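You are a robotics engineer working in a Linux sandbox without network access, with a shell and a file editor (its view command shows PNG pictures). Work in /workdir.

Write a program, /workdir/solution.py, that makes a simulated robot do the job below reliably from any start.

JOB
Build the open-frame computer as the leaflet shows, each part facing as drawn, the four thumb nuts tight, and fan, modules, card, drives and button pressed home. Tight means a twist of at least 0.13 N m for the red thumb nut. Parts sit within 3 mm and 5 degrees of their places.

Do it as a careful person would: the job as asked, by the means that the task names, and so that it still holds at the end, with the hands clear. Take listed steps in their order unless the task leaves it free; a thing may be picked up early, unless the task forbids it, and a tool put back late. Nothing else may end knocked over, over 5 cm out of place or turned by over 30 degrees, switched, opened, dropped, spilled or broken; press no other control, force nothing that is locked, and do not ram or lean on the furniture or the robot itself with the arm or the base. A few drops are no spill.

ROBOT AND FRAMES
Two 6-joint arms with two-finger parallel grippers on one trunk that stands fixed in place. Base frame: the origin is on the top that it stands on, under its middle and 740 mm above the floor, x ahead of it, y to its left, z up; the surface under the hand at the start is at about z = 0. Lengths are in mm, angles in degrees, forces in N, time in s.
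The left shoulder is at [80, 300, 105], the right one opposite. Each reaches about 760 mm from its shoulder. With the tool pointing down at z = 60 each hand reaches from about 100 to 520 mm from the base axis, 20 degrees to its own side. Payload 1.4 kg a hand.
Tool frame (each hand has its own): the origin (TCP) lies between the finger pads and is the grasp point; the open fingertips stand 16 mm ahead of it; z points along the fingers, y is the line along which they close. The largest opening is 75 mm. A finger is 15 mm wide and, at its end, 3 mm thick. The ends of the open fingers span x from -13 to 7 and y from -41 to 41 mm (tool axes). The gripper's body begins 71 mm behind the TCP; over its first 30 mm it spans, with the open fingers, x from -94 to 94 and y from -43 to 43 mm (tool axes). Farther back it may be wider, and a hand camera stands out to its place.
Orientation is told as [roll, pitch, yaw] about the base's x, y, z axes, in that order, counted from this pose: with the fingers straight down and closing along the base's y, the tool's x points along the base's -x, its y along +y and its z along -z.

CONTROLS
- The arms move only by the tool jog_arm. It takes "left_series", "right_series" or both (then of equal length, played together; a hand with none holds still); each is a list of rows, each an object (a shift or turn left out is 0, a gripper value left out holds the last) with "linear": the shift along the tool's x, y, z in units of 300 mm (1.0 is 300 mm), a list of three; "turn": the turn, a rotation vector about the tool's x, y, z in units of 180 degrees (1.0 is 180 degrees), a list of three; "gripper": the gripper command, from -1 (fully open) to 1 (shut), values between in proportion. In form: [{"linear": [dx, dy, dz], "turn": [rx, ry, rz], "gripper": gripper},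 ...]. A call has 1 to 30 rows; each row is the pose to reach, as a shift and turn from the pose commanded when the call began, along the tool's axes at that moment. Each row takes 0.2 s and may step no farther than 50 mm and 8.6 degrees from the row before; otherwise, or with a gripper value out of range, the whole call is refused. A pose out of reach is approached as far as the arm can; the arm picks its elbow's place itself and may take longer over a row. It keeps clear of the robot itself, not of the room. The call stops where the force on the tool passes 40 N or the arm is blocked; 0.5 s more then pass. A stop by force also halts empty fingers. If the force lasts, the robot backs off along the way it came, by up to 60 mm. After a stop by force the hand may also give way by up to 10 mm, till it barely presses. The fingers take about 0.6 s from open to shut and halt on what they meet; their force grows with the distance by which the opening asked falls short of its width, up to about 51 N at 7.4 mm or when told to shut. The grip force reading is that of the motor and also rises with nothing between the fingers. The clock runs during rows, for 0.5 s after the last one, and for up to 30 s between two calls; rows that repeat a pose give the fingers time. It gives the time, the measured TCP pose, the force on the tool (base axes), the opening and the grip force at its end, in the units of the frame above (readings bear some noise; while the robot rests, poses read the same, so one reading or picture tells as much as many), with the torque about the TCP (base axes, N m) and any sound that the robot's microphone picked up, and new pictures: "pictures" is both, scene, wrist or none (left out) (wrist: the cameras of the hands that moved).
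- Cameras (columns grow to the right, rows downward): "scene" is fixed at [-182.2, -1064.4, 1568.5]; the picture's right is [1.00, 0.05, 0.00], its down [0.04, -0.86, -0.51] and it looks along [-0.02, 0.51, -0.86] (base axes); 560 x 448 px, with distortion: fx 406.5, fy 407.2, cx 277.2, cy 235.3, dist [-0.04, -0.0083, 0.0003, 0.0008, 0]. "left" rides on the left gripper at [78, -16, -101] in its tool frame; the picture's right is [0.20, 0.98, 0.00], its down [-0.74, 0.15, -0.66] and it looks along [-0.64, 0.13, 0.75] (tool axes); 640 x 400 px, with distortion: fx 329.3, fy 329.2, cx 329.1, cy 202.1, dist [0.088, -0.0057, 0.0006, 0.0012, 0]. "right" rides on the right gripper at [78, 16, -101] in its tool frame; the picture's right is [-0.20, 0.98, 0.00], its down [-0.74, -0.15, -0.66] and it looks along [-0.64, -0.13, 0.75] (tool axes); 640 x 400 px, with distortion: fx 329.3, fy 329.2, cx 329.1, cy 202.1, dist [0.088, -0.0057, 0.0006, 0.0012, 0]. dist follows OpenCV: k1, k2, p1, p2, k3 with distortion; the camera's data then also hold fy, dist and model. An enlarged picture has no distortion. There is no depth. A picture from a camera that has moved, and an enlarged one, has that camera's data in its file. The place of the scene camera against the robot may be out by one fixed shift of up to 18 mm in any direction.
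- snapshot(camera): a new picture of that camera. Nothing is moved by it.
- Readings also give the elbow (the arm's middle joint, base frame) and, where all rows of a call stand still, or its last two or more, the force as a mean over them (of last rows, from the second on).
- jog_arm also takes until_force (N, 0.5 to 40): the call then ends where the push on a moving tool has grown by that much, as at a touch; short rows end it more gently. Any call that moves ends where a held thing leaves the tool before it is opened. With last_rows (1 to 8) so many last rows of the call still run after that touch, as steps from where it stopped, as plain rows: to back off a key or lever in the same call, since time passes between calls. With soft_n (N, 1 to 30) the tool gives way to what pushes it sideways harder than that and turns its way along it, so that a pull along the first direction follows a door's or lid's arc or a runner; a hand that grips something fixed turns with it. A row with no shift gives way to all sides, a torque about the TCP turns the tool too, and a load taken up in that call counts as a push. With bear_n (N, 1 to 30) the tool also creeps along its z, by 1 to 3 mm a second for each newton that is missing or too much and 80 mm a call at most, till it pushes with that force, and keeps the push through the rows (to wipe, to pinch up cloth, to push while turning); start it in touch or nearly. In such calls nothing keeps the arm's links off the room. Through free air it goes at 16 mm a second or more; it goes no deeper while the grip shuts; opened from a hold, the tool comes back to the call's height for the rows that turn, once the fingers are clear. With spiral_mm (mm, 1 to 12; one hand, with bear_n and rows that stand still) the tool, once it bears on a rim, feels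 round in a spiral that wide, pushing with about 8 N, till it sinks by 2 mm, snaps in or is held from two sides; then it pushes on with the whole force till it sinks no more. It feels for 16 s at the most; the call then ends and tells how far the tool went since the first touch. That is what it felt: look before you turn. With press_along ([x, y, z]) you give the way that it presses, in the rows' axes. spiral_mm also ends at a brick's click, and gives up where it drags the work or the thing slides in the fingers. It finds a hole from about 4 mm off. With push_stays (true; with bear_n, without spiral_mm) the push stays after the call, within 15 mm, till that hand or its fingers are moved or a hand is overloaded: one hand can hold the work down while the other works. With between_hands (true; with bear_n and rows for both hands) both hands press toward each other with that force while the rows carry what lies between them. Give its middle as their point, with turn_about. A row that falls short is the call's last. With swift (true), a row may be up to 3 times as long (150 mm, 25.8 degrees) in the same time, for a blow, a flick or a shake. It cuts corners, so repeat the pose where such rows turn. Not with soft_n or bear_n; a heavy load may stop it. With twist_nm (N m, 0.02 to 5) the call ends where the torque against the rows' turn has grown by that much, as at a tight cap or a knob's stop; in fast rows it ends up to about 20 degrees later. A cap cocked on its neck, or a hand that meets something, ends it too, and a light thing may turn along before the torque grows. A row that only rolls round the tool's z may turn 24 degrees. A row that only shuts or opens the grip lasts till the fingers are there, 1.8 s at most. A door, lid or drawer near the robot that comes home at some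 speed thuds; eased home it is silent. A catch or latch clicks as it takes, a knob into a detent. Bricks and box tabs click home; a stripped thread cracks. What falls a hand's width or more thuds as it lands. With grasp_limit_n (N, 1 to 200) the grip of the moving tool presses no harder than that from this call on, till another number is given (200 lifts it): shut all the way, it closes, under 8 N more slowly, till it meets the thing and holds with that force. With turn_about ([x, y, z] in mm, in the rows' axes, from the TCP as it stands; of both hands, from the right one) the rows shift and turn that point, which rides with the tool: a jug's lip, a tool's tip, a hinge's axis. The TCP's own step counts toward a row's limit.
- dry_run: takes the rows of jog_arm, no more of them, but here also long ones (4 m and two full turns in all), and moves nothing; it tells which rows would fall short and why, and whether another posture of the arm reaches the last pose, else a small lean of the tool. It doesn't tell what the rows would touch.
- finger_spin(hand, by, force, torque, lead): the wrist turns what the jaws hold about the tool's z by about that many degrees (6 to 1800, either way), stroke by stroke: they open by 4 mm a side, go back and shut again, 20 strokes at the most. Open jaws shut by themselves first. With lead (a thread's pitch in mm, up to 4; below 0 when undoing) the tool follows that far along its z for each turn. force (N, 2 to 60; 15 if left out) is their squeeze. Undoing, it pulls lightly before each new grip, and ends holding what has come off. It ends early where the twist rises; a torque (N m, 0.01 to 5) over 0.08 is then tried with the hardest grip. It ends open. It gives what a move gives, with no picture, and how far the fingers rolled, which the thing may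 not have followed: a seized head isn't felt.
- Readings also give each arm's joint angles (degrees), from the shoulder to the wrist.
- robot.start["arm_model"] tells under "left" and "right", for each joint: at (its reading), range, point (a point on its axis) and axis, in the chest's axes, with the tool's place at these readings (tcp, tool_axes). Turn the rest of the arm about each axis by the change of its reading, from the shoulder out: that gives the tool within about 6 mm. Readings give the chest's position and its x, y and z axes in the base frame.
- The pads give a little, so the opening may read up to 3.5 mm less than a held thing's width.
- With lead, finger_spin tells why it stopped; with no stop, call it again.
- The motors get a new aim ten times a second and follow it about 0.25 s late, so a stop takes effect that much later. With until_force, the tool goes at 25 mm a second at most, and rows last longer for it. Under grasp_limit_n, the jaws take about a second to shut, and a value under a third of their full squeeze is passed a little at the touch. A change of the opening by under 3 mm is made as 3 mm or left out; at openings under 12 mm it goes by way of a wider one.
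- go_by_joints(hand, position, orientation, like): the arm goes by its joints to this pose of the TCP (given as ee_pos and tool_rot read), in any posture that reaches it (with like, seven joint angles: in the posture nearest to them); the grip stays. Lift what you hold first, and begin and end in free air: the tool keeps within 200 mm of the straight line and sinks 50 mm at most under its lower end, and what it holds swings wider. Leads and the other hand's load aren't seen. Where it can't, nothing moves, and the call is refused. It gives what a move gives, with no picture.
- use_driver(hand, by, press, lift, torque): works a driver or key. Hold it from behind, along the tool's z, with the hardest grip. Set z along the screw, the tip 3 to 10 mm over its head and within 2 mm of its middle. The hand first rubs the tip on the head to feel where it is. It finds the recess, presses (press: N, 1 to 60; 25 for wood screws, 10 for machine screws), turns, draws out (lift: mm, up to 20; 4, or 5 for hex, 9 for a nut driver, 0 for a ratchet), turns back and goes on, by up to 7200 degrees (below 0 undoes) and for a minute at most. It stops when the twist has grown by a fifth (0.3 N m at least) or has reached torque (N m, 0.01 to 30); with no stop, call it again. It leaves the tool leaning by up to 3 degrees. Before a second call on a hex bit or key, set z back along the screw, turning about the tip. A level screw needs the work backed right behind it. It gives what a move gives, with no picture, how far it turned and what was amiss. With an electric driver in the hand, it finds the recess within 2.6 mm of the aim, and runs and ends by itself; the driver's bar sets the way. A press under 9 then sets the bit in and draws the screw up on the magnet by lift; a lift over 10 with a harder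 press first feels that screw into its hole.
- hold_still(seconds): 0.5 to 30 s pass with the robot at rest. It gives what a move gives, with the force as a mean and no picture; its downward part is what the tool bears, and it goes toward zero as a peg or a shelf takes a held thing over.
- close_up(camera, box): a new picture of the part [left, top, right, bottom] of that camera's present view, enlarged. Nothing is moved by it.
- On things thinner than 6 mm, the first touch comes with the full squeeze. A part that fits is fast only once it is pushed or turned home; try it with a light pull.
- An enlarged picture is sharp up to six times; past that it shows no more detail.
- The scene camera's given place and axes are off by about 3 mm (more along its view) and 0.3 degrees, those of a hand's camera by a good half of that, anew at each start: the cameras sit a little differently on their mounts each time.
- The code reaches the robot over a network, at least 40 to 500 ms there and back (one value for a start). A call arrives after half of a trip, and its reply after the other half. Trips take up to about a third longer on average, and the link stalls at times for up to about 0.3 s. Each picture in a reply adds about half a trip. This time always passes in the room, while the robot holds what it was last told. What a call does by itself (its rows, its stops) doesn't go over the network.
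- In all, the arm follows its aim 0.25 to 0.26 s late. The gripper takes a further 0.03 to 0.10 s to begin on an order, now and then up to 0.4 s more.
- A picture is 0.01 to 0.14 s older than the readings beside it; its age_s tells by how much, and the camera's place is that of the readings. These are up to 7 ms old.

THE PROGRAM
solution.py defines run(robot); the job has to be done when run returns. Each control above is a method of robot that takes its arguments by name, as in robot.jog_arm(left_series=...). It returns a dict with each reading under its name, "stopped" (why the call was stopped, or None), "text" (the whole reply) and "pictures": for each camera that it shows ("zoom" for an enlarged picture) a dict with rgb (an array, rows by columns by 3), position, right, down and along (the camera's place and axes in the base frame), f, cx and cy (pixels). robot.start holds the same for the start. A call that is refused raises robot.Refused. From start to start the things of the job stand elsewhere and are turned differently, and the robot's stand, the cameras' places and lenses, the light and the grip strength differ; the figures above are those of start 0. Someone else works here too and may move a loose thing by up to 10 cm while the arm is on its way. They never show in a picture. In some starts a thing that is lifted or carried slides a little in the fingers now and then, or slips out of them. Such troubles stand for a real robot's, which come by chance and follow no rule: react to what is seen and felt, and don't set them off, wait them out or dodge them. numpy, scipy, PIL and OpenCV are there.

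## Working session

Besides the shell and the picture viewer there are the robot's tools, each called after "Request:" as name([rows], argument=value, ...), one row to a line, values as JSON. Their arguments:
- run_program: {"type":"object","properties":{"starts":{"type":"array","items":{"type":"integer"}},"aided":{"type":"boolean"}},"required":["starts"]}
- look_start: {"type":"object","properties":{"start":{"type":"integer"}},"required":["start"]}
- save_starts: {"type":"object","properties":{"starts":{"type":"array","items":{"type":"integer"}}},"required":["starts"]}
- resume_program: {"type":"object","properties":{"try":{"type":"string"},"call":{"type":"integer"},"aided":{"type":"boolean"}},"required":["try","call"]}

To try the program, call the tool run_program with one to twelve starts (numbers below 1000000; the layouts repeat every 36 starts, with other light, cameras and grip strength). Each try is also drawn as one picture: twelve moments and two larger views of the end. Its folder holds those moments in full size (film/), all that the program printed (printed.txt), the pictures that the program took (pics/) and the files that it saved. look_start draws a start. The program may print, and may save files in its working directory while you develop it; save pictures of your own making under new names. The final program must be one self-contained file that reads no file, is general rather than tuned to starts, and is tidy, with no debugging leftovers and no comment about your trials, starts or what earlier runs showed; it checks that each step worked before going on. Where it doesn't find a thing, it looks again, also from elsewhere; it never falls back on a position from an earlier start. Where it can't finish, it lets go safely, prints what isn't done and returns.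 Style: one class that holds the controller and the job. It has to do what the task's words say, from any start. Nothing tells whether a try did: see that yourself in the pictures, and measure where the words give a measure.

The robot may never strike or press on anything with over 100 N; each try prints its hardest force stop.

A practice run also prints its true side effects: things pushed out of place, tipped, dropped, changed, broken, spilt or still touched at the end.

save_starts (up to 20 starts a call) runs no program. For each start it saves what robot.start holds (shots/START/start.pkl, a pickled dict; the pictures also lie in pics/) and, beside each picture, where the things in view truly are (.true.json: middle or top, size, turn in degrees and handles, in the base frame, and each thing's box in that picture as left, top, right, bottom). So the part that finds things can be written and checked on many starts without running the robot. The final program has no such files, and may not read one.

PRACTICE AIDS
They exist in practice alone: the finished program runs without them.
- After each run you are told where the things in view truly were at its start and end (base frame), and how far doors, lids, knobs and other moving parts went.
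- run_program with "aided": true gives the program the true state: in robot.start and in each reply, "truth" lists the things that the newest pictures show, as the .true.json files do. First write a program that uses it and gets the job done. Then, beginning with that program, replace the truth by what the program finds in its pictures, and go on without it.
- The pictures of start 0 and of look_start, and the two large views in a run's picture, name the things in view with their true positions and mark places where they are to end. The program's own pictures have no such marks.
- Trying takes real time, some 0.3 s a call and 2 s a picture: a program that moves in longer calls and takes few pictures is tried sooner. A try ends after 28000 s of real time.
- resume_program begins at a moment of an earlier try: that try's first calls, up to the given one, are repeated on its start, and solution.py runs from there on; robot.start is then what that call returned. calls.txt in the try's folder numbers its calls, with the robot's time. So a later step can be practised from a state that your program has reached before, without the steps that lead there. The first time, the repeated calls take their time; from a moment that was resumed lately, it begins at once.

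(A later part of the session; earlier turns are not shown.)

```bash
cd /workdir && cat src/d_parts.py src/e_ctrl.py | cut -c1-220 | head -420
```

```text
# ---------------------------------------------------------------- how each part is handled

PAD = 9.
BACK = 40.
NUT_OPENING = 29.
LONGEST_STROKE = 204
PITCH = .7
TIGHT = .28
ANY_YAW = range(0, 360, 15)
SQUARE = range(0, 360, 90)
LEANS = range(-60, 61, 10)
SKEWS = np.array([0, 4, -4, 8, -8, 12, -12])


def grips(width, yaws, spots, leans, cost=0.):
    """Tool poses in a part's frame that put the pads on these spots and close across the part's y turned by each yaw."""
    return [(at(x, y, z + 4 * np.sin(lean * DEG) ** 2, yaw, lean) @ DOWN @ at(z=-PAD), width, cost + np.hypot(x, y) / 20)
            for yaw in yaws for x, y, z in spots for lean in leans]


def slab_grips(width, yaw, along, heights):
    """Grips on the faces of an upright slab, from above, from its ends and from below."""
    spots = [(u, heights[-1], range(-70, 71, 10)) for u in along] + [(u, heights[0], range(140, 221, 20)) for u in along[::2]]
    spots += [(u, z, np.sign(u) * np.arange(30, 131, 20)) for u in (along[0], along[-1]) for z in heights[1:-1]]
    return [(at(yaw=yaw) @ at(u, 0, z, 0, lean) @ at(yaw=flip) @ DOWN @ at(z=-PAD), width, abs(u) / 20)
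            for u, z, leans in spots for lean in leans for flip in (0, 180)]


def rescue_grips(kind, width, along, height):
    """Grips with the fingertips across a part that has fallen over."""
    spots, leans = [(u, 0, height) for u in along], range(-60, 61, 5 * len(along))
    return [(inv(lie) @ T, width, 0) for lie in LYING[kind] for T, _, _ in grips(width, (0, 180), spots, leans)]


def part(usual, turns, play, rise, mouth, rest=0., push=4., weight=0., stands=True, yields=None, rescue=()):
    """turns: the yaws that look alike; play: room beside each finger; rise: the lift that frees it; mouth and rest: its
    height over its seat when it starts to go in and when it lies there loose; push: the force that seats it;
    stands: whether it can be put down on the table; yields: the axis about which fingers that come askew turn it."""
    tools, widths, costs = map(np.array, zip(*usual, *rescue))
    pads, skews = (tools @ at(z=PAD))[:, :3, 3], [at(**{yields: angle}) for angle in SKEWS] if yields else [EYE]
    askew = np.array([[pose(p=pad) @ skew @ pose(p=-pad) @ tool for skew in skews] for pad, tool in zip(pads, tools)])
    return Record(grips=tools, askew=askew, widths=widths, costs=costs, aside=(norm(pads[:, :2]) > 13) & (push > 20),
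                  turns=np.array([at(yaw=yaw) for yaw in turns]), round=len(turns) > 4, play=play, rise=rise, mouth=mouth,
                  rest=rest, push=push, snaps=push > 20, weight=weight, stands=stands,
                  rescue=np.arange(len(tools)) >= len(usual))


PARTS = dict(
    spacer=part(grips(13, ANY_YAW, [(0, 0, 11)], LEANS), ANY_YAW, 8, STUD, STUD,
                rescue=rescue_grips('spacer', 13, [0], 8)),
    board=part(grips(43, (0, 180), [(2, 63.8, 12)], range(-30, 31, 10), -3), [0], 6, 20, STUD - 16, weight=3, stands=False),
    nut=part(grips(18, ANY_YAW, [(0, 0, 14.5)], LEANS), ANY_YAW, 8, 13, 12.4, 5,
             rescue=rescue_grips('nut', 18, [0], 10)),
    chip=part(grips(32, SQUARE, [(0, 0, 8.5)], range(-25, 26, 5)), [0], 8, 10, 2.7, push=2, stands=False),
    sink=part(grips(56, (0, 180), [(0, 0, 22)], LEANS) + grips(55, (90, 270), [(0, 0, 23)], LEANS, .5), (0, 180), 8, 15, 15,
              weight=1.5, yields='yaw'),
    fan=part([(at(yaw=yaw) @ T, width, cost) for yaw in SQUARE for T, width, cost in
              grips(56, [0], [(0, 0, 10), (-16, 0, 10), (16, 0, 10)], range(-45, 46, 5))],
             SQUARE, 8, 12, 5.4, 1.5, 26, .4, yields='yaw'),
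    module=part(slab_grips(6.6, 0, range(-54, 55, 18), (17, 22, 26)), [0], 7, 14, 7.2, 5.5, 30, .3, False, 'roll',
                rescue_grips('module', 33.7, (-25, 0, 25), 7.5)),
    card=part(slab_grips(18, 90, range(-54, 55, 18), (26, 42, 58)), [0], 9, 18, 10, 5.4, 30, 2.2, False, 'pitch',
              rescue_grips('card', 70.5, (-10, 10), 9)),
    button=part(grips(27, ANY_YAW, [(0, 0, 23.3)], LEANS), ANY_YAW, 8, 14, 13.2, 1.2, 28,
                rescue=rescue_grips('button', 27, [0], 14)),
    drive=part(slab_grips(6.8, 90, range(-24, 25, 12), (18, 40, 64, 88)), [0], 7, 26, 24, 5, 30, .7, False, 'pitch',
               rescue_grips('drive', 70, (-12, 0, 12), 7.5)),
)

STEPS = ([('spacer', 'frame', at(BOARD_X + x, y)) for x, y in HOLES] + [('board', 'frame', at(BOARD_X, 0, 17.6))]
         + [('nut', 'board', at(*hole)) for hole in HOLES[:2]]
         + [('chip', 'board', at(*SOCKET, 3)), ('sink', 'board', at(*SOCKET, 7.7))]
         + [('nut', 'board', at(*post, 13.7)) for post in POSTS] + [('fan', 'sink', at(z=29.6))]
         + [('module', 'board', at(*slot)) for slot in SLOTS] + [('card', 'board', at(*CARD_SLOT))]
         + [('button', 'frame', at(*RING, 3))] + [('drive', 'frame', at(*bay)) for bay in BAYS[::-1]])
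KIT = Counter(['frame'] + [kind for kind, _, _ in STEPS])


def mouth_height(kind, seat):
    """How high over its seat a part starts to go in; two of the studs are short."""
    return PARTS[kind].mouth - 4 * (kind == 'spacer' and (seat[0, 3] - BOARD_X) * seat[1, 3] < 0)


def need(condition, trouble):
    if not condition:
        raise RuntimeError(trouble)


def cheapest(costs, extra, patience=400):
    """The index and the whole cost of the best entry, working out the dear extra cost only where it matters."""
    best = np.unravel_index(0, costs.shape), np.inf
    for flat in np.argsort(costs, None)[:patience]:
        k = np.unravel_index(flat, costs.shape)
        if costs[k] + .3 >= best[1]:
            break
        best = min(best, (k, costs[k] + extra(*k)), key=lambda entry: entry[1])
    return best


def gap(room, centres, radii):
    """The narrowest gap between balls and the boxes and balls of a room, up to 30 mm."""
    least, middle = min(30, (cdist(centres, room.centres) - radii[:, None] - room.radii).min()), centres.mean(0)
    near = (norm(np.maximum(np.abs(middle @ room.turns + room.shifts) - room.halves, 0))
            < (norm(centres - middle) + radii).max() + least)
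    outside = np.abs(centres @ room.turns[near] + room.shifts[near, None]) - room.halves[near, None]
    return (norm(np.maximum(outside, 0)) + np.minimum(outside.max(-1), 0) - radii).min(initial=least)


@functools.cache
def hand_gaps(kind):
    """The gap between the hands when the left holds a part with one grip (rows) and the right with another."""
    part = PARTS[kind]
    balls = hand_balls(0, 1)
    telling = (balls[:, 3] > 13) | np.isin(balls[:, 2], (14.5, -3, -21, -49))
    left, right = (np.array([apply(T, hand_balls(width, side)[telling, :3]) for T, width in zip(part.grips, part.widths)])
                   for side in (1, -1))
    radii = balls[telling, 3] + np.clip(-balls[telling, 2] / 8, 0, 12)
    return np.array([(cdist(right.reshape(-1, 3), hand).reshape(len(right), len(radii), -1) - radii - radii[:, None]).min((1, 2))
                     for hand in left])

OFFSET, GIVE, SAG, BASE, TOOL, DRIFT = (slice(k, k + 6) for k in range(0, 36, 6))
DRIFT_COV = spread(.45, .13)
ARM_COV = block_diag(np.diag(np.r_[1.5, 2, 2.5, 3, 2.5, 4, .06, .03, .03, .05, .04, .04, .01, .3, .5, .8, .5, 1] ** 2),
                     spread([8, 6, 4], [.6, 1, .4]), spread(.8, .3), DRIFT_COV)
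TILT = dict(module=(3, .3), card=(.3, 2), drive=(.3, 1))


class Builder:
    """The controller and the job."""

    def __init__(self, robot):
        self.robot, self.reply = robot, robot.start
        self.rng = np.random.default_rng(0)
        self.cov, self.paper = np.zeros((0, 0)), np.zeros(CHART.shape[:2])
        self.things, self.current, self.holds, self.snapped, self.last_seen = [], None, [], False, None
        self.arms = [self.make_arm('left', 1), self.make_arm('right', -1)]

    # ------------------------------------------------------------ readings and estimates

    def make_arm(self, name, side):
        arm = Record(name=name, side=side, home=at(60, 300 * side, 105), errors=np.zeros(36), woods=[],
                     held=None, grip=None, parked=False, synced=False, width=OPEN)
        arm.errors[GIVE] = [-.38, -.07, -.06, -.13, -.15, -.16]
        arm.states = self.add_states(ARM_COV)
        arm.drift = slice(arm.states.stop - 6, arm.states.stop)
        reading = self.reading(arm)
        arm.read = arm.cmd = posture(arm.home, reading)
        arm.lens = self.reply['pictures'][name]
        arm.mount = arm.told_mount = inv(reading) @ camera_pose(arm.lens)
        return arm

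    def add_states(self, cov):
        n = len(self.cov)
        self.cov = np.pad(self.cov, (0, len(cov)))
        self.cov[n:, n:] = cov
        return slice(n, n + len(cov))

    def add_thing(self, kind, T, cov):
        thing = Record(kind=kind, shape=SHAPES[kind], T=T, holder=None, placed=kind == 'frame',
                       origin=T, stand=None, shunned=0., merit=0., states=self.add_states(cov))
        self.things.append(thing)
        return thing

    def restart(self, thing, T, cov, holder=None):
        """Gives a thing a new pose, in the room or in a hand, and forgets what was known of it."""
        self.cov[thing.states] = self.cov[:, thing.states] = 0
        self.cov[thing.states, thing.states] = cov
        thing.T, thing.holder = T, holder

    def forget(self, thing):
        """Gives up the place of a loose thing, and of its twin in the same stand."""
        self.last_seen = self.where(thing)
        self.things = [other for other in self.things if other.kind != thing.kind or other.placed
                       or norm(other.T[:3, 3] - thing.T[:3, 3]) > (1 if PARTS[thing.kind].stands else 60)]

    def allow_sliding(self):
        """Allows for the frame to have slid a little on the table, with all that is on it."""
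        A, frame = np.zeros((len(self.cov), 6)), self.all_of('frame')[0]
        for thing in self.things:
            if thing.placed and thing.holder is None:
                A[thing.states] = adjoint(inv(thing.T) @ frame.T)
        self.cov += A @ spread([.6, .6, 0], [0, 0, .2]) @ A.T

    def all_of(self, kind):
        return [thing for thing in self.things if thing.kind == kind]

    def reading(self, arm):
        return at(*self.reply[arm.name + '_ee_pos'], *self.reply[arm.name + '_tool_rot'][::-1]) @ DOWN

    def call(self, control, **arguments):
        try:
            self.reply = getattr(self.robot, control)(**arguments)
        except self.robot.Refused as refusal:
            for arm in self.arms:
                if arm.name + '_series' in arguments or arguments.get('hand') == arm.name:
                    arm.cmd, arm.synced = arm.read, False
            raise RuntimeError(f'the robot refuses: {refusal}') from None
        self.listen(self.reply)
        for arm in self.arms:
            arm.width = self.reply[arm.name + '_gripper_width']
            self.note_reading(arm, self.reading(arm))
            if arm.name + '_series' in arguments and (self.reply['stopped'] or 'out of reach' in self.reply['text']):
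                arm.cmd, arm.synced = arm.read, False
                self.cov[arm.drift, arm.drift] += 2 * DRIFT_COV
        for arm in self.arms:
            if arm.held is not None and arm.width < .6 * PARTS[arm.held.kind].widths[arm.grip] - 1:
                self.lose(arm)
        return self.reply

    def listen(self, reply):
        """Notes the sounds with which a push fit goes home and comes out again."""
        heard = str(reply.get('heard'))
        self.snapped = (self.snapped or 'snap' in heard) and 'pop' not in heard
        return reply

    def lose(self, arm):
        thing, arm.held = arm.held, None
        self.restart(thing, self.where(thing), spread(2, 2))
        if not thing.placed:
            self.forget(thing)
        raise RuntimeError('it slipped out of the fingers')

    def note_reading(self, arm, reading):
        """The part of an arm's error that no parameter explains is forgotten as the arm moves on."""
        read = posture(arm.home, reading)
        keep = np.exp(-np.abs(read - arm.read).sum() / 40)
        self.cov[arm.drift] *= keep
        self.cov[:, arm.drift] *= keep
        self.cov[arm.drift, arm.drift] += (1 - keep ** 2) * DRIFT_COV
        arm.errors[DRIFT] *= keep
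        arm.read = read

    def lever(self, arm, q):
        """How hard the hand's weight pulls on each joint."""
        frames = chain(arm.home, q)
        return jacobian(frames, pose(p=apply(frames[6], (-35, 0, -110))))[2] / DEG / 300

    def joints(self, arm):
        x = arm.errors
        return arm.read + x[OFFSET] + x[GIVE] * (arm.cmd - arm.read) + x[SAG] * self.lever(arm, arm.read)

    def frames(self, arm, q):
        frames = chain(nudge(arm.home, arm.errors[BASE]), q)
        frames[..., 6, :, :] = frames[..., 6, :, :] @ nudge(EYE, arm.errors[TOOL] + arm.errors[DRIFT])
        return frames

    def tool(self, arm):
        return self.frames(arm, self.joints(arm))[6]

    def solve(self, arm, tool):
        return posture(nudge(arm.home, arm.errors[BASE]), tool @ inv(nudge(EYE, arm.errors[TOOL] + arm.errors[DRIFT])))

    def where(self, thing):
        return thing.T if thing.holder is None else self.tool(thing.holder) @ thing.T

    def sensitivity(self, arm, T):
        """How a frame that rides on the arm's tool depends on all the states."""
        H = np.zeros((6, len(self.cov)))
        if arm is not None:
            frames = self.frames(arm, self.joints(arm))
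            J, tool = jacobian(frames, T), adjoint(inv(T) @ frames[6])
            H[:, arm.states] = np.c_[J, J * (arm.cmd - arm.read), J * self.lever(arm, arm.read),
                                     adjoint(inv(T) @ arm.home), tool, tool]
        return H

    def correct(self, H, info, pull):
        """The Kalman update for a measurement given by its information matrix and vector."""
        gain = self.cov @ H.T @ inv(np.eye(len(H)) + info @ H @ self.cov @ H.T)
        change = gain @ pull
        self.cov -= gain @ info @ H @ self.cov
        self.cov = (self.cov + self.cov.T) / 2
        for arm in self.arms:
            arm.errors += change[arm.states]
        for thing in self.things:
            thing.T = nudge(thing.T, change[thing.states])

    # ------------------------------------------------------------ looking

    def take(self, arm, point=None, size=60.):
        """A picture from the arm's camera; with a point, an enlarged one that is so many mm wide there."""
        if point is None:
            picture = self.listen(self.robot.snapshot(camera=arm.name))['pictures'][arm.name]
        else:
            wide, X = arm.lens, apply(inv(self.camera(arm)), point)
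            whole = np.array(wide['rgb'].shape[1::-1])
            half = whole / 2 * np.clip(wide['f'] * size / max(X[2], 1) / whole[0], 1 / 6, 1)
            slope = X[:2] / max(X[2], 1)
            middle = np.clip(wide['f'] * slope * (1 + wide['dist'][0] * slope @ slope) + [wide['cx'], wide['cy']],
                             half, whole - half)
            corners = np.r_[middle - half, middle + half].tolist()
            picture = self.listen(self.robot.close_up(camera=arm.name, box=corners))['pictures']['zoom']
        self.note_reading(arm, camera_pose(picture) @ inv(arm.told_mount))
        view = make_view(picture)
        view.arm, view.grippers = arm, [gripper_shape(each.width) for each in self.arms]
        view.up = self.camera(arm)[2, :3]
        return view

    def scene(self, view, without=None):
        """All that is known, in the frame of the view's camera."""
        seen = inv(self.camera(view.arm))
        return ([(gripper, seen @ self.tool(arm)) for gripper, arm in zip(view.grippers, self.arms)]
                + [(thing.shape, seen @ self.where(thing)) for thing in self.things if thing is not without])

    def camera(self, arm):
        return self.tool(arm) @ arm.mount

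    def expect(self, arm, thing):
        """Where the arm's camera should see a thing, and how that depends on all the states."""
        W = self.where(thing)
        H = self.sensitivity(thing.holder, W) - self.sensitivity(arm, W)
        H[:, thing.states] += np.eye(6)
        return inv(self.camera(arm)) @ W, H

    def upset(self, thing=None, arm=None):
        """The covariance, over all states, of a sudden shift of a thing and of a fault in what is known of an arm."""
        cov = np.zeros(self.cov.shape)
        if thing is not None and thing.holder is None:
            cov[thing.states, thing.states] = spread([3, 3, 2], [3, 3, 5]) * min(1, 60 / thing.shape.radius)
        elif thing is not None:
            A = adjoint(inv(thing.T) @ at(z=PAD))
            cov[thing.states, thing.states] = A @ spread([3, .3, 3], [1, 6, 1.5]) @ A.T
        if arm is not None:
            cov[arm.states, arm.states] = .08 * ARM_COV
        return cov

    def learn(self, view, thing, found):
        """Updates all states with a fit."""
        prior, H = self.expect(view.arm, thing)
        eye = apply(inv(found.M), (0, 0, 0))
        ray = np.r_[eye * (norm(eye) * .2 / view.f + .25) / thing.shape.radius, 0, 0, 0]
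        soften = inv(np.eye(6) + found.info @ (spread(.1, 7 / thing.shape.radius) + np.outer(ray, ray)))
        self.correct(H, soften @ found.info, soften @ (found.pull + found.info @ between(prior, found.M)))

    def measure(self, view, thing, upsets=()):
        """Fits a thing to a view, and learns from it if the fit is good. Returns the fit, or None if too little shows.
        upsets: covariances to allow for in turn, each with the score under which it is tried and the one it must reach."""
        (prior, H), others = self.expect(view.arm, thing), self.scene(view, thing)
        cov, allowed = H @ self.cov @ H.T + spread(.2, .1), 0
        found = fit(view, thing.shape, prior, cov, others, self.rng)
        if found is None or found.count < 20:
            return None
        for upset, poor, ample in upsets:
            score = found.score * found.good
            other = fit(view, thing.shape, prior, cov + H @ upset @ H.T, others, self.rng) if score < poor else None
            if other is not None and other.good and other.score > max(score + .08, ample) and other.count > .7 * found.count:
                found, allowed = other, upset
        if found.good:
            self.cov += allowed
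            self.learn(view, thing, found)
        return found

    def look(self, arm, things, point=None, size=60., subject=None):
        """Measures things in a new picture and returns the kinds that are clearly made out. The subject may have shifted.
        In a wide picture the first large thing also puts the arm's calibration to the test."""
        view, seen, untested = self.take(arm, point, size), set(), point is None
        for thing in things:
            upsets = [(self.upset(None, arm), .65, .4)] if untested and thing.holder is None else []
            if thing is subject and thing.holder is self.partner(arm):
                upset = self.upset(thing) + self.upset(None, thing.holder) / 4
                upsets = [(upset, .45, .55)] if PARTS[thing.kind].round else [(upset, .55, .45), (9 * upset, .45, .55)]
            elif thing is subject:
                upsets = [(self.upset(thing), .65, .4), (9 * self.upset(thing), .45, .55)]
            found = self.measure(view, thing, upsets)
            untested &= found is None or found.count < 100
            if found is not None and found.good and found.score > .43:
                seen.add(thing.kind)
        return seen

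    def calibrate_mount(self, arm):
        """Finds where the camera sits from the outline of the open fingers."""
        view = self.take(arm, apply(self.tool(arm), (0, 0, -4)), 115)
        found = fit(view, gripper_shape(arm.width, 1.), inv(arm.mount), spread(2, .1), [], self.rng)
        if found is not None and found.score > .4:
            arm.mount = inv(found.M)
        return found is not None and found.score > .4

    # ------------------------------------------------------------ room to move

    def slack(self, arm, q):
        """Degrees left to the nearest joint limit."""
        both = np.stack([q, q - arm.errors[OFFSET]])
        return np.nan_to_num(np.minimum(both - LOW, HIGH - both).min((0, -1)), nan=-99)

    def balls(self, arm, q, width, load=None):
        """Balls that fill the arm, its hand and a load (shape, pose in the hand) for each posture, their radii, and
        the gap that they leave to the robot itself."""
        q = np.reshape(q, (-1, 6))
        load = np.zeros((0, 4)) if load is None else np.insert(apply(load[1], load[0].hull), 3, 0, 1)
        hand, frames = np.r_[hand_balls(width, arm.side), load], self.frames(arm, q)
        links = np.stack([(frames[:, link] @ np.r_[p, 1.])[:, :3] for link, p, _ in ARM_BALLS], 1)
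        own = own_gap(arm.side, q - arm.errors[OFFSET], np.r_[guarded_balls(width, arm.side), load + [0, 0, 0, 8]])
        return np.concatenate([links, apply(frames[:, 6], hand[:, :3])], 1), np.r_[[r for _, _, r in ARM_BALLS], hand[:, 3]], own

    def obstacles(self, arm, moved=(), other=None, parked=False):
        """Boxes round all that the arm must not touch. moved: pairs of a thing and another pose for it, or None;
        other: another posture and opening for the other arm."""
        poses = [[at(z=-50), at(-12, 0, 20), at(-12, 0, 50), at(-12, 0, 450)]]
        halves = [[(2000, 2000, 50), (52, 52, 20), (46, 46, 50), (30, 30, 400)]]
        for each in self.arms:
            poses.append([each.home @ at(z=-70), each.home @ at(z=-100)])
            halves.append([(38, 38, 35), (38, 102, 12)])
        for thing in self.things:
            T = next((T for one, T in moved if one is thing), None if thing.holder is arm else self.where(thing))
            if T is not None:
                poses.append(T @ thing.shape.box_poses)
                halves.append(thing.shape.box_halves)
        partner = self.partner(arm)
        centres, radii, _ = self.balls(partner, *(other or ((self.parking(partner), 0) if parked else
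                                                           (self.joints(partner), partner.width))))
        back = inv(np.concatenate(poses))
        return Record(turns=back[:, :3, :3].transpose(0, 2, 1), shifts=back[:, :3, 3], halves=np.concatenate(halves),
                      centres=centres[0], radii=radii)

    def partner(self, arm):
        return self.arms[arm is self.arms[0]]

    def clearance(self, arm, q, width, room, load=None, wary=False):
        """The narrowest gap between the arm and the obstacles, up to 30 mm, for each posture. If wary, the thick
        parts of the arm count as thicker still."""
        centres, radii, own = self.balls(arm, q, width, load)
```

```bash
cd /workdir && cat src/d_parts.py src/e_ctrl.py | cut -c1-220 | tail -n +421
```

```text
        radii, n = radii + wary * np.clip(.5 * radii - .7, 0, 8), len(ARM_BALLS)
        return np.minimum(2 * own, [min(gap(room, points[2:n], radii[2:n]), gap(room, points[n:], radii[n:])) for points in centres])

    def load(self, arm):
        return None if arm.held is None else (arm.held.shape, arm.held.T)

    def route(self, arm, goal, width, roundabout):
        """Postures that lead to the goal with room to spare, or None."""
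        start, room, load = self.joints(arm), self.obstacles(arm), self.load(arm)
        ends = self.frames(arm, np.array([start, goal]))[:, 6, :3, 3]
        tight = self.clearance(arm, [start, goal], width, room, load)

        def free(a, b, margin):
            q = np.linspace(a, b, int(np.abs((b - a) * [8, 8, 6, 4.5, 3.5, 2]).sum() / 14) + 2)
            away = cdist(self.frames(arm, q)[:, 6, :3, 3], ends)
            need = np.minimum((np.minimum(tight * .7, tight - 1.5) + .25 * away).min(1), margin)
            order = self.rng.permutation(len(q))
            return all((self.clearance(arm, q[k], width, room, load) >= need[k]).all()
                       for k in np.array_split(order, len(q) // 6 + 1))

        def raised(q):
            T = self.frames(arm, q)[6]
            lifted = self.solve(arm, at(z=self.rng.uniform(20, 110)) @ T)
            if self.rng.random() < .5 or self.slack(arm, lifted) < 2:
                lifted = q + self.rng.uniform([-8, -35, -20, -30, -8, -15], [8, 0, 25, 10, 8, 15]) * self.rng.uniform(.2, 1.3)
            return np.clip(lifted, LOW + 8, HIGH - 8)

        for margin in (22, 14, 8) if tight[1] > -2 else ():
            if not roundabout and free(start, goal, margin):
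                return [goal]
            trees = [[[start]], [[goal]]]
            for attempt in range(70):
                grow, far = trees[attempt % 2], trees[1 - attempt % 2]
                branch = grow[self.rng.integers(len(grow)) if attempt > 12 else 0]
                q = raised(branch[-1] + (far[0][0] - branch[-1]) * self.rng.choice([0, 0, .5 * self.rng.random()]))
                if free(branch[-1], q, margin):
                    grow.append(branch + [q])
                    for twig in sorted(far, key=lambda twig: norm(twig[-1] - q))[:3]:
                        if free(q, twig[-1], margin):
                            path = grow[-1] + twig[::-1]
                            return (path[::-1] if attempt % 2 else path)[1:]
        return None

    # ------------------------------------------------------------ moving

    def series(self, arm, commands):
        """The rows for joint commands; a turn runs on past half a circle."""
        steps = [between(chain(arm.home, arm.cmd)[6], T) for T in chain(arm.home, commands)[:, 6]]
        for before, step in zip(steps, steps[1:]):
            if norm(step[3:] - before[3:]) > np.pi:
                step[3:] *= 1 - 2 * np.pi / norm(step[3:])
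        return {arm.name + '_series': [dict(linear=(s[:3] / 300).tolist(), turn=(s[3:] / np.pi).tolist()) for s in steps]}

    def permits(self, arm, postures):
        """Whether the robot, which keeps well clear of itself, would let the arm go through these postures."""
        knots = [self.joints(arm), *postures]
        path = np.concatenate([np.linspace(a, b, 30 // len(postures) + 1)[1:] for a, b in zip(knots, knots[1:])])
        try:
            return 'would meet' not in self.robot.dry_run(**self.series(arm, [self.command(arm, q, 0) for q in path]))['text']
        except self.robot.Refused:
            return True

    def drive(self, arm, commands, **options):
        """Sends joint commands as rows. Returns whether all of them ran."""
        arm.parked, dense, last = False, [], arm.cmd
        for q in commands:
            step = between(*chain(arm.home, [last, q])[:, 6])
            rows = max(norm(step[:3]) / 45, norm(step[3:]) / DEG / 7.5) / (3 if options.get('swift') else 1)
            dense += list(np.linspace(last, q, int(rows) + 2)[1:])
            last = q
        for k in range(0, len(dense), 30):
            series, arm.cmd = self.series(arm, dense[k:k + 30]), dense[k:k + 30][-1]
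            self.call('jog_arm', **series, **options)
            if arm.cmd is arm.read:
                return False
        return True

    def go_to(self, arm, command):
        """Lets the robot take the arm to a posture, without regard to the room."""
        T = chain(arm.home, command)[6]
        angles = Rotation.from_matrix((T @ DOWN)[:3, :3]).as_euler('xyz', degrees=True)
        arm.cmd = command
        self.call('go_by_joints', hand=arm.name, position=T[:3, 3].tolist(), orientation=angles.tolist())
        arm.synced = True

    def sync(self, arm):
        """Makes the commanded pose known again; if the robot refuses that here, the shoulder is raised a little first."""
        for attempt in range(4):
            try:
                return self.go_to(arm, np.clip(arm.cmd, LOW + attempt, HIGH - attempt))
            except RuntimeError:
                need(attempt < 3, 'the arm is stuck')
                self.drive(arm, [np.clip(arm.cmd - [0, 3, 0, 1, 0, 0], LOW, HIGH)])
                arm.cmd = arm.read

    def set_fingers(self, arm, width, **options):
        value = float(np.clip(1 - 2 * width / OPEN, -1, 1))
        self.call('jog_arm', **{arm.name + '_series': [dict(gripper=value)]}, **options)

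    def friction(self, arm, q):
        """How far the command leads each joint when it moves down (first row) and up."""
        return FRICTION + FRICTION_BY_LOAD * np.abs(self.lever(arm, q))

    def burden(self, arm, q):
        """How far the command leads each joint to bear what is held."""
        if arm.held is None:
            return 0
        centre = apply(self.frames(arm, q)[6] @ arm.held.T, arm.held.shape.middle)
        return -PARTS[arm.held.kind].weight * self.thrust(arm, q, centre)

    def thrust(self, arm, q, point, force=(0, 0, -1)):
        """How far the command leads each joint to push with a force at a point of the room."""
        return np.array(force) @ jacobian(self.frames(arm, q), pose(p=point))[:3] / DEG / STIFFNESS

    def command(self, arm, q, direction, extra=0.):
        """The command that drags each joint up (1) or down (-1) to this posture, or lets it rest there (0)."""
        x, friction = arm.errors, self.friction(arm, q)
        lead = friction.mean(0) + direction * (np.ptp(friction, axis=0) / 2 + extra) + self.burden(arm, q)
        return np.clip(q - x[OFFSET] - x[SAG] * self.lever(arm, q) + (1 - x[GIVE]) * lead, LOW, HIGH)

    def follow(self, arm, postures, speed=28., rest=2):
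        """Goes through postures at up to so many mm a row, slowly at both ends."""
        knots = np.array([self.joints(arm)] + list(postures))
        fine = np.concatenate([np.linspace(a, b, 12, endpoint=False) for a, b in zip(knots, knots[1:])] + [knots[-1:]])
        tools = chain(arm.home, fine)[:, 6]
        strides = np.maximum(norm(np.diff(tools[:, :3, 3], axis=0)), 3.5 * norm(np.diff(tools[:, :3, :3], axis=0).reshape(-1, 9)) / DEG)
        along, marks = np.r_[0, np.cumsum(strides + 1e-6)], [0.]
        while marks[-1] < along[-1]:
            marks.append(marks[-1] + min(speed, 6 + .7 * marks[-1], 2.5 + .4 * (along[-1] - marks[-1])))
        path = np.stack([np.interp(marks[1:], along, column) for column in fine.T], 1)
        q, direction, commands = knots[0], np.zeros(6), []
        for goal in path:
            going = np.abs(goal - q) > .08
            q, direction = np.where(going, goal, q), np.where(going, np.sign(goal - q), direction)
            commands.append(self.command(arm, q, direction))
        return self.drive(arm, commands + commands[-1:] * rest + [self.command(arm, q, 0)] * (rest > 0))

    def slide(self, arm, goal, speed=8., rest=2):
        """Takes the tool straight to a pose."""
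        T = self.tool(arm)
        step = between(T, goal)
        q = self.solve(arm, np.array([nudge(T, step * u) for u in np.linspace(0, 1, int(norm(step[:3]) / 8) + 2)[1:]]))
        q = q[np.cumprod(self.slack(arm, q) > -3) > 0]
        return len(q) > 0 and self.follow(arm, q, speed, rest)

    def travel(self, arm, goal, width=None, beyond=()):
        """Takes the arm to a posture by a free way, provided that it can go on from there to the postures beyond."""
        self.sync(arm)
        for attempt in range(4):
            path = self.route(arm, goal, max(arm.width, width or 0), attempt > 0)
            if path is None:
                break
            if self.permits(arm, [*path, *beyond]):
                return self.follow(arm, path)
        return False

    def settle(self, arm, T, goal, allowed, dip=False, tries=6):
        """Small moves of the surest joints till the frame T on the tool is at the goal, to within what is allowed
        along and about its axes (mm, degrees); with dip, till a dip would take it there. Returns the moves made."""
        allowed, extra = np.array(allowed) * [1, 1, 1, DEG, DEG, DEG], np.zeros(6)
        subsets = np.array(list(itertools.product((0, 1), repeat=6)))
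        for attempt in range(tries):
            q = self.joints(arm)
            frames = self.frames(arm, q)
            error, J = between(frames[6] @ T, goal) / allowed, jacobian(frames, frames[6] @ T) / allowed[:, None]
            if dip:
                error, J = error - J[:, 1] * error[2] / J[2, 1], J - np.outer(J[:, 1], J[2] / J[2, 1])
            J = J * subsets[:, None]
            moves = np.linalg.solve(J.transpose(0, 2, 1) @ J + .1 * np.eye(6), (error @ J)[..., None])
            costs = (((J @ moves)[..., 0] - error) ** 2).sum(1) + ((J * SCATTER) ** 2).sum((1, 2)) * .4
            if np.abs(error).max() < 1 or costs.argmin() == 0:
                return attempt
            move = moves[costs.argmin(), :, 0]
            direction = np.sign(move) * (np.abs(move) > .02)
            if not self.drive(arm, [self.command(arm, q + move, direction, extra)] * 3 + [self.command(arm, q + move, 0)]):
                break
            if norm(self.reply[arm.name + '_force']) > 12:
                break
            extra = np.clip(extra + .5 * direction * (q + move - self.joints(arm)), -.2, .6)
        return tries

    def dip(self, arm, T, depth):
        """Lowers the frame T on the tool by the shoulder alone, which keeps it from straying."""
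        q, shoulder = self.joints(arm), np.eye(6)[1]
        frames = self.frames(arm, q)
        angle = -depth / jacobian(frames, frames[6] @ T)[2, 1]
        steps = np.r_[np.linspace(0, angle, int(abs(depth) / 2.5) + 2), angle]
        return self.drive(arm, [self.command(arm, q + step * shoulder, shoulder * np.sign(angle)) for step in steps])

    def insight(self, arm, tool, thing):
        """The information about a held thing that a close view would give with the arm's tool at this pose."""
        camera, holder = tool @ arm.mount, thing.holder
        M = inv(camera) @ self.where(thing)
        f = np.clip(320 * M[2, 3] / (thing.shape.radius + 15), 330, 1950)
        view = Record(f=f, centre=[320, 200] - f * M[:2, 3] / max(M[2, 3], 1), up=camera[2, :3],
                      valid=np.pad(np.ones((400, 640), bool), 1))
        others = [(gripper_shape(arm.width), tool), (gripper_shape(holder.width), self.tool(holder))]
        others += [(one.shape, one.T) for one in self.things if one.placed]
        e = visible_edges(view, thing.shape, M, [(model, inv(camera) @ T) for model, T in others], 100)
        return weighted_slopes(view, e, e.weight / 2 * np.clip(norm(e.change) ** 2, .05, 1)) @ e.J

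    def vantages(self, arm, point):
        """Random postures in which the camera has a point in view beside the fingers, its distances and lines of sight."""
        bearing = np.arctan2(*(point - arm.home[:3, 3])[1::-1]) / DEG
        q = self.rng.uniform([bearing - 60, -50, -40, -70, -60, -100], [bearing + 60, 50, 60, 75, 60, 100], (12000, 6))
        cameras = self.frames(arm, q)[:, 6] @ arm.mount
        distance = norm(point - cameras[:, :3, 3])
        sight = (point - cameras[:, :3, 3]) / distance[:, None]
        x, y, z = np.einsum('ni,nij->jn', sight, cameras[:, :3, :3])
        usable = (self.slack(arm, q) > 6) & (np.abs(x) < .5) & (z > 0) & (y > -.42) & (y < .6 * np.abs(x) - .25) & (sight[:, 2] < -.22)
        return q[usable], distance[usable], sight[usable]

    def watch(self, arm, point, thing, allowed):
        """Puts the arm's camera where it best sees what the other arm holds over a point, if it can."""
        other, room = self.partner(arm), self.obstacles(arm, [(thing, None)])
        q, distance, sight = self.vantages(arm, point)
        tools, first = self.frames(arm, q)[:, 6], point - self.camera(other)[:3, 3]
        usable = (norm(tools[:, :2, 3] - point[:2]) > 170) & (tools[:, 2, 3] > 70)
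        costs = distance / 150 + sight[:, 2] ** 2 + norm(q - self.joints(arm)) / 300
        aslant = 3 * (sight @ first / norm(first)) ** 2 + 2 * (sight[:, :2] @ first[:2] / norm(first[:2])) ** 2
        known, options = self.insight(other, self.tool(other), thing) + inv(spread(3, 3)), []
        for k in sorted(np.flatnonzero(usable), key=lambda k: costs[k] + aslant[k] * (1, .2)[k % 2] + .5 * (1 - k % 2)):
            if len(options) < 36 and self.clearance(arm, q[k], arm.width, room)[0] > 28:
                line = point - sight[k] * np.geomspace(7, distance[k], 50)[:, None]
                hidden = np.clip(3 - gap(room, line, .08 * norm(line - point)), 0, 8)
                doubt = np.sqrt(np.diag(inv(known + self.insight(arm, tools[k], thing))) / np.diag(allowed))
                options.append((costs[k] + aslant[k] / 3 + hidden / 2 + 2 * norm(doubt), k))
        return any(self.travel(arm, q[k]) for _, k in sorted(options)[:2])

    def parking(self, arm):
        return np.array([45. * arm.side, -14, 0, 80, 0, 0])

    def park(self, arm):
        if not arm.parked:
            if not self.travel(arm, self.parking(arm)) and self.tool(arm)[2, 3] > 170:
                self.go_to(arm, self.parking(arm))
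            arm.parked = norm(self.joints(arm) - self.parking(arm)) < 20
        if arm.held is None and arm.width > 3:
            self.set_fingers(arm, 0)
```

```bash
cd /workdir && cat src/g_plan.py src/i_nuts.py src/j_job.py
```

```text
    # ------------------------------------------------------------ choosing grips and ways

    def reach_cost(self, arm, tools, lift):
        """How hard it is to reach tool poses, back off from them and lift from them."""
        stops = np.stack([tools, tools @ at(z=-BACK), at(z=lift) @ tools])
        slack = self.slack(arm, self.solve(arm, stops)).min(0)
        return np.where(slack > 2.5, 3 * np.exp(-np.maximum(slack, 0) / 7), np.inf)

    def crowding(self, arm, tool, width, room, push=0.):
        """What it costs to work this close to other things, and to push here, for which the command lies far beyond."""
        q = self.solve(arm, np.array([tool, tool @ at(z=-BACK / 2), tool @ at(z=-BACK)]))
        least = self.clearance(arm, q, width, room, wary=True).min()
        hindrance = np.clip(-self.balls(arm, q[0] + push * self.thrust(arm, q[0], tool[:3, 3]), width)[2][0] / 4, 0, 8) if push else 0
        if least > 0:
            return 3 * np.exp(-least / 2) + hindrance
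        return 3 - least + hindrance if least > -8 and self.clearance(arm, q, width, room).min() > 0 else np.inf

    def opening(self, thing, width, putting=False):
        return np.minimum(width + 2 * (3.5 if putting else PARTS[thing.kind].play), OPEN)

    def all_grips(self, thing):
        """The grips on a thing, the one with which it is held as it has come to be."""
        tools = PARTS[thing.kind].grips.copy()
        if thing.holder is not None:
            tools[thing.holder.grip] = inv(thing.T)
        return tools

    def station(self, thing, T, putting):
        """The costs of taking a thing from T, or putting it there, for each arm (rows) and grip, and a function that
        tells for one of them what crowding adds, and which way round the thing is best put or how the hand best comes."""
        part, rooms = PARTS[thing.kind], [self.obstacles(arm, [(thing, T)], parked=True) for arm in self.arms]
        tools = T @ (part.turns @ self.all_grips(thing)[:, None] if putting else part.askew)
        unfit = part.rescue != (T[2, 2] < .7)
        costs = np.array([self.reach_cost(arm, tools, part.mouth + 18 if putting else part.rise + 5) for arm in self.arms])
        costs += (part.costs / 2 + 4 * putting * part.aside + 5 * (1 + tools[:, 0, 2, 2]))[:, None]
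        costs += 10 * part.rescue[:, None] if putting else np.abs(SKEWS[:tools.shape[1]]) * .8 + 60 * unfit[:, None]

        @functools.cache
        def crowded(side, k):
            width, push = self.opening(thing, part.widths[k], putting), part.push * (putting and part.snaps and not part.aside[k])
            (turn,), cost = cheapest(costs[side, k], lambda turn: self.crowding(self.arms[side], at(z=2) @ tools[k, turn],
                                                                                width, rooms[side], push))
            return np.inf if cost == np.inf else cost - costs[side, k].min(), part.turns[turn] if putting else part.askew[k, turn]

        return costs.min(2) + thing.shunned, crowded

    def outset(self, thing):
        """As station, for a thing where it is now."""
        if thing.holder is None:
            return self.station(thing, thing.T, False)
        costs = np.full((2, len(PARTS[thing.kind].grips)), np.inf)
        costs[int(thing.holder.side < 0), thing.holder.grip] = 0
        return costs, lambda side, k: (0, EYE)

    def carriage(self, taking, putting):
        """The best arm and grip for two stations, and its cost."""
        def extra(side, k):
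            cost = taking[1](side, k)[0]
            return cost + putting[1](side, k)[0] if cost < np.inf else cost

        (side, k), cost = cheapest(taking[0] + putting[0], extra)
        return Record(cost=cost, holds=[(self.arms[side], k)], spot=None)

    def free_spots(self, thing, lie=EYE):
        """Random places on the table with room for a thing that lies like this."""
        room, hull = self.obstacles(self.arms[0], [(thing, None)], parked=True), apply(at(z=31) @ lie, thing.shape.hull)
        spots = [at(x, y, 0, yaw) for x, y, yaw in self.rng.uniform([120, -450, 0], [450, 450, 360], (500, 3))]
        return np.array([T for T in spots if gap(room, T[None, :3, 3] + [0, 0, 90], np.array([60.])) > 0
                         and gap(room, apply(T, hull), np.zeros(len(hull))) >= 29.9][:200]).reshape(-1, 4, 4)

    def relay(self, thing, taking, putting):
        """The best way to a spot on the table from which the thing can be taken on with another grip or arm.
        What has fallen over is set down at a slant from which it rights itself."""
        part, spots = PARTS[thing.kind], self.free_spots(thing)
        slanted = spots @ (at(z=2, pitch=18) if part.rescue[taking[0].min(0).argmin()] else EYE)
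        tools = slanted[:, None] @ self.all_grips(thing)
        there = np.stack([self.reach_cost(arm, tools, 25) + 5 * (1 + tools[..., 2, 2]) for arm in self.arms], 1)
        alike = cdist((part.turns[:, None] @ part.grips).reshape(-1, 16), part.grips.reshape(-1, 16)).argmin(1)
        first = taking[0][:, alike.reshape(len(part.turns), -1)].min(1)
        ways = {}

        def extra(s):
            ways[s] = self.carriage(taking, self.station(thing, slanted[s], True))
            return ways[s].cost + self.carriage(self.station(thing, spots[s], False), putting).cost - costs[s]

        costs = (there + first).min((1, 2)) + (there + putting[0]).min((1, 2))
        (s,), cost = cheapest(costs, extra, 8)
        return Record(cost=cost + 4, holds=ways[s].holds if cost < np.inf else [], spot=slanted[s])

    def meeting(self, thing, left, right):
        """The best pose in the air at which both arms can hold a thing with these grips, and its cost."""
        part, grips, count = PARTS[thing.kind], self.all_grips(thing)[[left, right]], 5000
        poses = np.tile(EYE, (count, 1, 1))
        poses[:, :3, :3] = Rotation.random(count, self.rng).as_matrix()
        poses[:, :3, 3] = self.rng.uniform([220, -90, 190], [440, 90, 340], (count, 3)) - poses[:, :3, :3] @ thing.shape.middle
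        costs = sum(self.reach_cost(arm, poses @ grip, 0) for arm, grip in zip(self.arms, grips))
        widths = self.opening(thing, part.widths[[left, right]])

        def extra(k):
            q = [self.solve(arm, poses[k] @ grip) for arm, grip in zip(self.arms, grips)]
            rooms = [self.obstacles(arm, [(thing, poses[k])], other=(q[1 - side], widths[1 - side]))
                     for side, arm in enumerate(self.arms)]
            return sum(map(self.crowding, self.arms, poses[k] @ grips, widths, rooms))

        (k,), cost = cheapest(costs, extra, 6)
        return poses[k], cost

    def passage(self, thing, taking, putting):
        """The best chain of hands and grips that pass a thing on in the air."""
        part, gaps = PARTS[thing.kind], hand_gaps(thing.kind)
        own = part.costs / 4 + 10 * part.rescue
        passing = np.where(gaps > 2, 4 + 5 * np.exp(-np.maximum(gaps, 0) / 12) + own + own[:, None], np.inf)
        first, last, known = taking[0].copy(), putting[0].copy(), set()
        for _ in range(300):
            layers = [first]
            for _ in range(3):
                layers.append(np.array([(passing + layers[-1][1]).min(1), (passing.T + layers[-1][0]).min(1)]))
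            totals = np.array(layers[1:]) + last
            count, side, k = np.unravel_index(totals.argmin(), totals.shape)
            if totals.min() == np.inf:
                break
            holds = [(side, k)]
            for layer in layers[count::-1]:
                side, k = 1 - side, ((passing.T if side else passing)[k] + layer[1 - side]).argmin()
                holds.insert(0, (side, k))
            pairs = [(a[1], b[1]) if a[0] == 0 else (b[1], a[1]) for a, b in zip(holds, holds[1:])]
            checks = [(first, holds[0], lambda *hold: taking[1](*hold)), (last, holds[-1], lambda *hold: putting[1](*hold))]
            checks += [(passing, pair, lambda *pair: self.meeting(thing, *pair)[::-1]) for pair in pairs]
            checks = [(costs, index, check) for costs, index, check in checks if (id(costs), index) not in known]
            if not checks:
                return Record(cost=totals.min(), holds=[(self.arms[side], k) for side, k in holds], spot=None)
            costs, index, check = checks[0]
            known.add((id(costs), index))
            extra = check(*index)[0]
            costs[index] += max(extra - 1.5, 0) if costs is passing else extra
        return Record(cost=np.inf)

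    def best_way(self, things, goal):
        """Which of these things to take to the goal, and how."""
        stations = [(thing, self.outset(thing), self.station(thing, goal, True)) for thing in things]
        ways = [(self.carriage(taking, putting), thing) for thing, taking, putting in stations]
        if min(way.cost for way, _ in ways) > (9 if PARTS[things[0].kind].stands else 14):
            detour = self.relay if PARTS[things[0].kind].stands else self.passage
            ways += [(detour(*station), station[0]) for station in stations]
        return min(ways, key=lambda way: way[0].cost)

    # ------------------------------------------------------------ turning nuts

    def stroke(self, arm, nut, seat):
        """The best way for an arm to turn a nut on its seat: its worth, and the tool poses of a stroke in the seat's frame."""
        room, best = self.obstacles(arm, [(nut, None)], parked=True), (0, None)
        for lean in (0, 10, -10, 20, -20, 30, -30, 35, -35, 40, -40):
            step = 6 * (1 - abs(lean) / 200)
            if best[0] < LONGEST_STROKE / 6 * step:
                tools = np.array([T for T, _, _ in grips(18, range(720, 0, -6), [(0, 0, 14.5)], [lean])])
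                q = self.solve(arm, seat @ tools[:60])
                free = np.minimum(self.slack(arm, q), self.slack(arm, self.solve(arm, at(z=25) @ seat @ tools[:60]))) > 4
                free[free] = self.clearance(arm, q[free], NUT_OPENING, room, wary=True) > .5
                for usable, run in itertools.groupby(range(120), lambda k: free[k % 60]):
                    run = list(run)
                    spare = max(len(run) - LONGEST_STROKE // 6, 0) // 2
                    run = run[spare:len(run) - spare]
                    if usable and step * len(run) > best[0]:
                        best = step * len(run), tools[run]
        return best

    def sweep(self, arm, tools, push=0., **options):
        """Takes the tool through poses, one a row, pushing down."""
        q = self.solve(arm, tools)
        directions = np.clip(np.diff(q, axis=0, prepend=[self.joints(arm)]) / .1, -1, 1)
        commands = [self.command(arm, goal, direction) + push * self.thrust(arm, goal, T[:3, 3])
                    for goal, direction, T in zip(q, directions, tools)]
        return self.drive(arm, np.clip(commands + commands[-1:], LOW, HIGH), swift=True, **options)

    def tighten(self, nut, host, seat):
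        """Turns a nut down, stroke by stroke, till it is tight."""
        ways = [(self.stroke(arm, nut, self.where(host) @ seat), arm) for arm in self.arms]
        (worth, tools), arm = max(ways, key=lambda way: way[0][0])
        need(worth > 24, 'there is no room to turn it')

        def height():
            return between(self.where(host) @ seat, nut.T)[2]

        def axis():
            return self.where(host) @ seat @ at(z=max(height(), 0))

        def check():
            self.cov[nut.states, nut.states] += spread([.1, .1, 1], .1)
            self.look(arm, self.hosts() + [nut], axis()[:3, 3], 80, nut)
            self.note('turned', arm)

        def twist():
            self.sweep(arm, axis() @ tools[:1])
            self.set_fingers(arm, 0, grasp_limit_n=38)
            done = 0
            for stop in range(4, min(13, len(tools)) * (height() < 2.2), 2):
                rows, done = tools[done + 1:stop + 1], stop
                if not self.sweep(arm, axis() @ rows, 2):
                    break
                if self.reply[arm.name + '_ft_torque'][2] > TIGHT:
                    return True
            self.sweep(arm, axis() @ tools[done:][::-2][::-1], 2)
            nut.T = nut.T @ at(z=-PITCH * (len(tools) - 1) / 60)
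            return False

        self.park(self.partner(arm))
        arm.synced = False
        for count in range(int(5400 / worth)):
            if arm.synced:
                self.sweep(arm, axis() @ tools[::2][::-1])
            else:
                need(self.travel(arm, self.solve(arm, at(z=25) @ axis() @ tools[0]), NUT_OPENING), 'no way to it')
                self.set_fingers(arm, NUT_OPENING)
                check()
                self.slide(arm, axis() @ tools[0], 5)
            if count % 3 == 0:
                check()
            tight = twist()
            self.set_fingers(arm, NUT_OPENING, grasp_limit_n=200)
            if tight or not arm.synced:
                check()
                self.withdraw(arm, 25)
            if tight:
                return
        self.withdraw(arm, 25)
        raise RuntimeError('it does not get tight')


    # ------------------------------------------------------------ the job

    def secure(self, thing, host, seat):
        """Makes a thing fast that has been put into its seat, and checks that it sits right."""
        part = PARTS[thing.kind]

        def sits():
            step = self.offset(thing, host, seat)
            rise = step[2] - part.rest + (thing.kind == 'chip') * 19 * norm(step[3:5])
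            return norm(step[:2]) < 3 and rise < 2 and norm(step[3:5]) < (9 if part.round or part.snaps else 4) * DEG

        thing.placed = self.snapped or sits()
        for _ in range(2):
            arm = None if thing.placed else self.overlook(thing.T[:3, 3], 150)
            if arm is not None:
                turn = at(yaw=self.offset(thing, host, seat)[5] / -DEG)
                self.look(arm, self.hosts())
                self.restart(thing, pose(level(thing.T @ turn)[:3, :3], apply(host.T @ seat, (0, 0, part.rest))), spread(1, 1.5))
                thing.placed = self.inspect(arm, thing, 30, self.hosts()) and sits()
        need(thing.placed, 'it does not sit right')
        if thing.kind == 'nut':
            self.tighten(thing, host, seat)
        elif part.snaps and not self.snapped:
            plainly_home = self.press_home(thing) and part.rest > 4 and norm(self.offset(thing, host, seat)[:3]) < 1
            thing.placed = self.snapped or plainly_home
            need(thing.placed, 'it does not snap in')

    def recover(self):
        """Frees the hands after a mishap, and sets the planner against the grips that led to it."""
        for arm, k in self.holds:
            grips = PARTS[self.current.kind].grips
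            alike = np.exp(-norm(grips[:, :3, 3] - grips[k, :3, 3]) / 20 - norm((grips - grips[k])[:, :3, :3].reshape(-1, 9)))
            self.current.shunned = self.current.shunned + 2 * np.outer([arm.side > 0, arm.side < 0], alike)
        self.holds = []
        for arm in self.arms:
            self.cov += self.upset(None, arm) / 2
            if arm.held is not None and arm.held.placed:
                self.release(arm)
            elif arm.held is None and not arm.parked:
                self.set_fingers(arm, arm.width + 4 * (arm.width > 3), grasp_limit_n=200)
                self.withdraw(arm, 25)

    def install(self, kind, host_kind, seat):
        """One step of the leaflet, begun anew whenever something goes wrong. Returns what is amiss, or None."""
        self.current, self.holds, troubles = None, [], []
        while len(troubles) < 12 and troubles.count('it cannot be found') < 3:
            try:
                if troubles:
                    self.recover()
                self.search([kind, host_kind])
                self.allow_sliding()
                host, loose = self.all_of(host_kind), [thing for thing in self.all_of(kind) if not thing.placed]
                if self.current is None or not self.current.placed:
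                    need(host and loose, 'it cannot be found')
                    held = [thing for thing in loose if thing.holder is not None]
                    self.insert(self.bring(held or loose, host[0].T @ seat), host[0], seat)
                self.secure(self.current, host[0], seat)
                return None
            except RuntimeError as trouble:
                troubles.append(str(trouble))
                print(f'{kind}: {trouble}')
        return troubles[-1]

    def finish(self):
        """Puts back what a hand still holds, or else lays it on the table, and takes the hands clear."""
        for arm, attempt in itertools.product(self.arms, range(4)):
            try:
                if arm.held is not None and arm.held.placed:
                    self.release(arm)
                elif arm.held is not None and attempt == 0:
                    self.put_down(arm.held, arm.held.origin)
                elif arm.held is not None:
                    self.lay_down(arm)
                self.park(arm)
                if not arm.parked:
                    self.withdraw(arm, 25)
            except RuntimeError as trouble:
                print(f'{arm.name} hand: {trouble}')

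    def build(self):
        self.begin()
        for number, (kind, host_kind, seat) in enumerate(STEPS):
            amiss = self.install(kind, host_kind, seat)
            if amiss is not None:
                print(f'Stopped at the {kind}: {amiss}. Not done:', ', '.join(step[0] for step in STEPS[number:]))
                break
        else:
            print('The computer is built.')
        self.finish()
```

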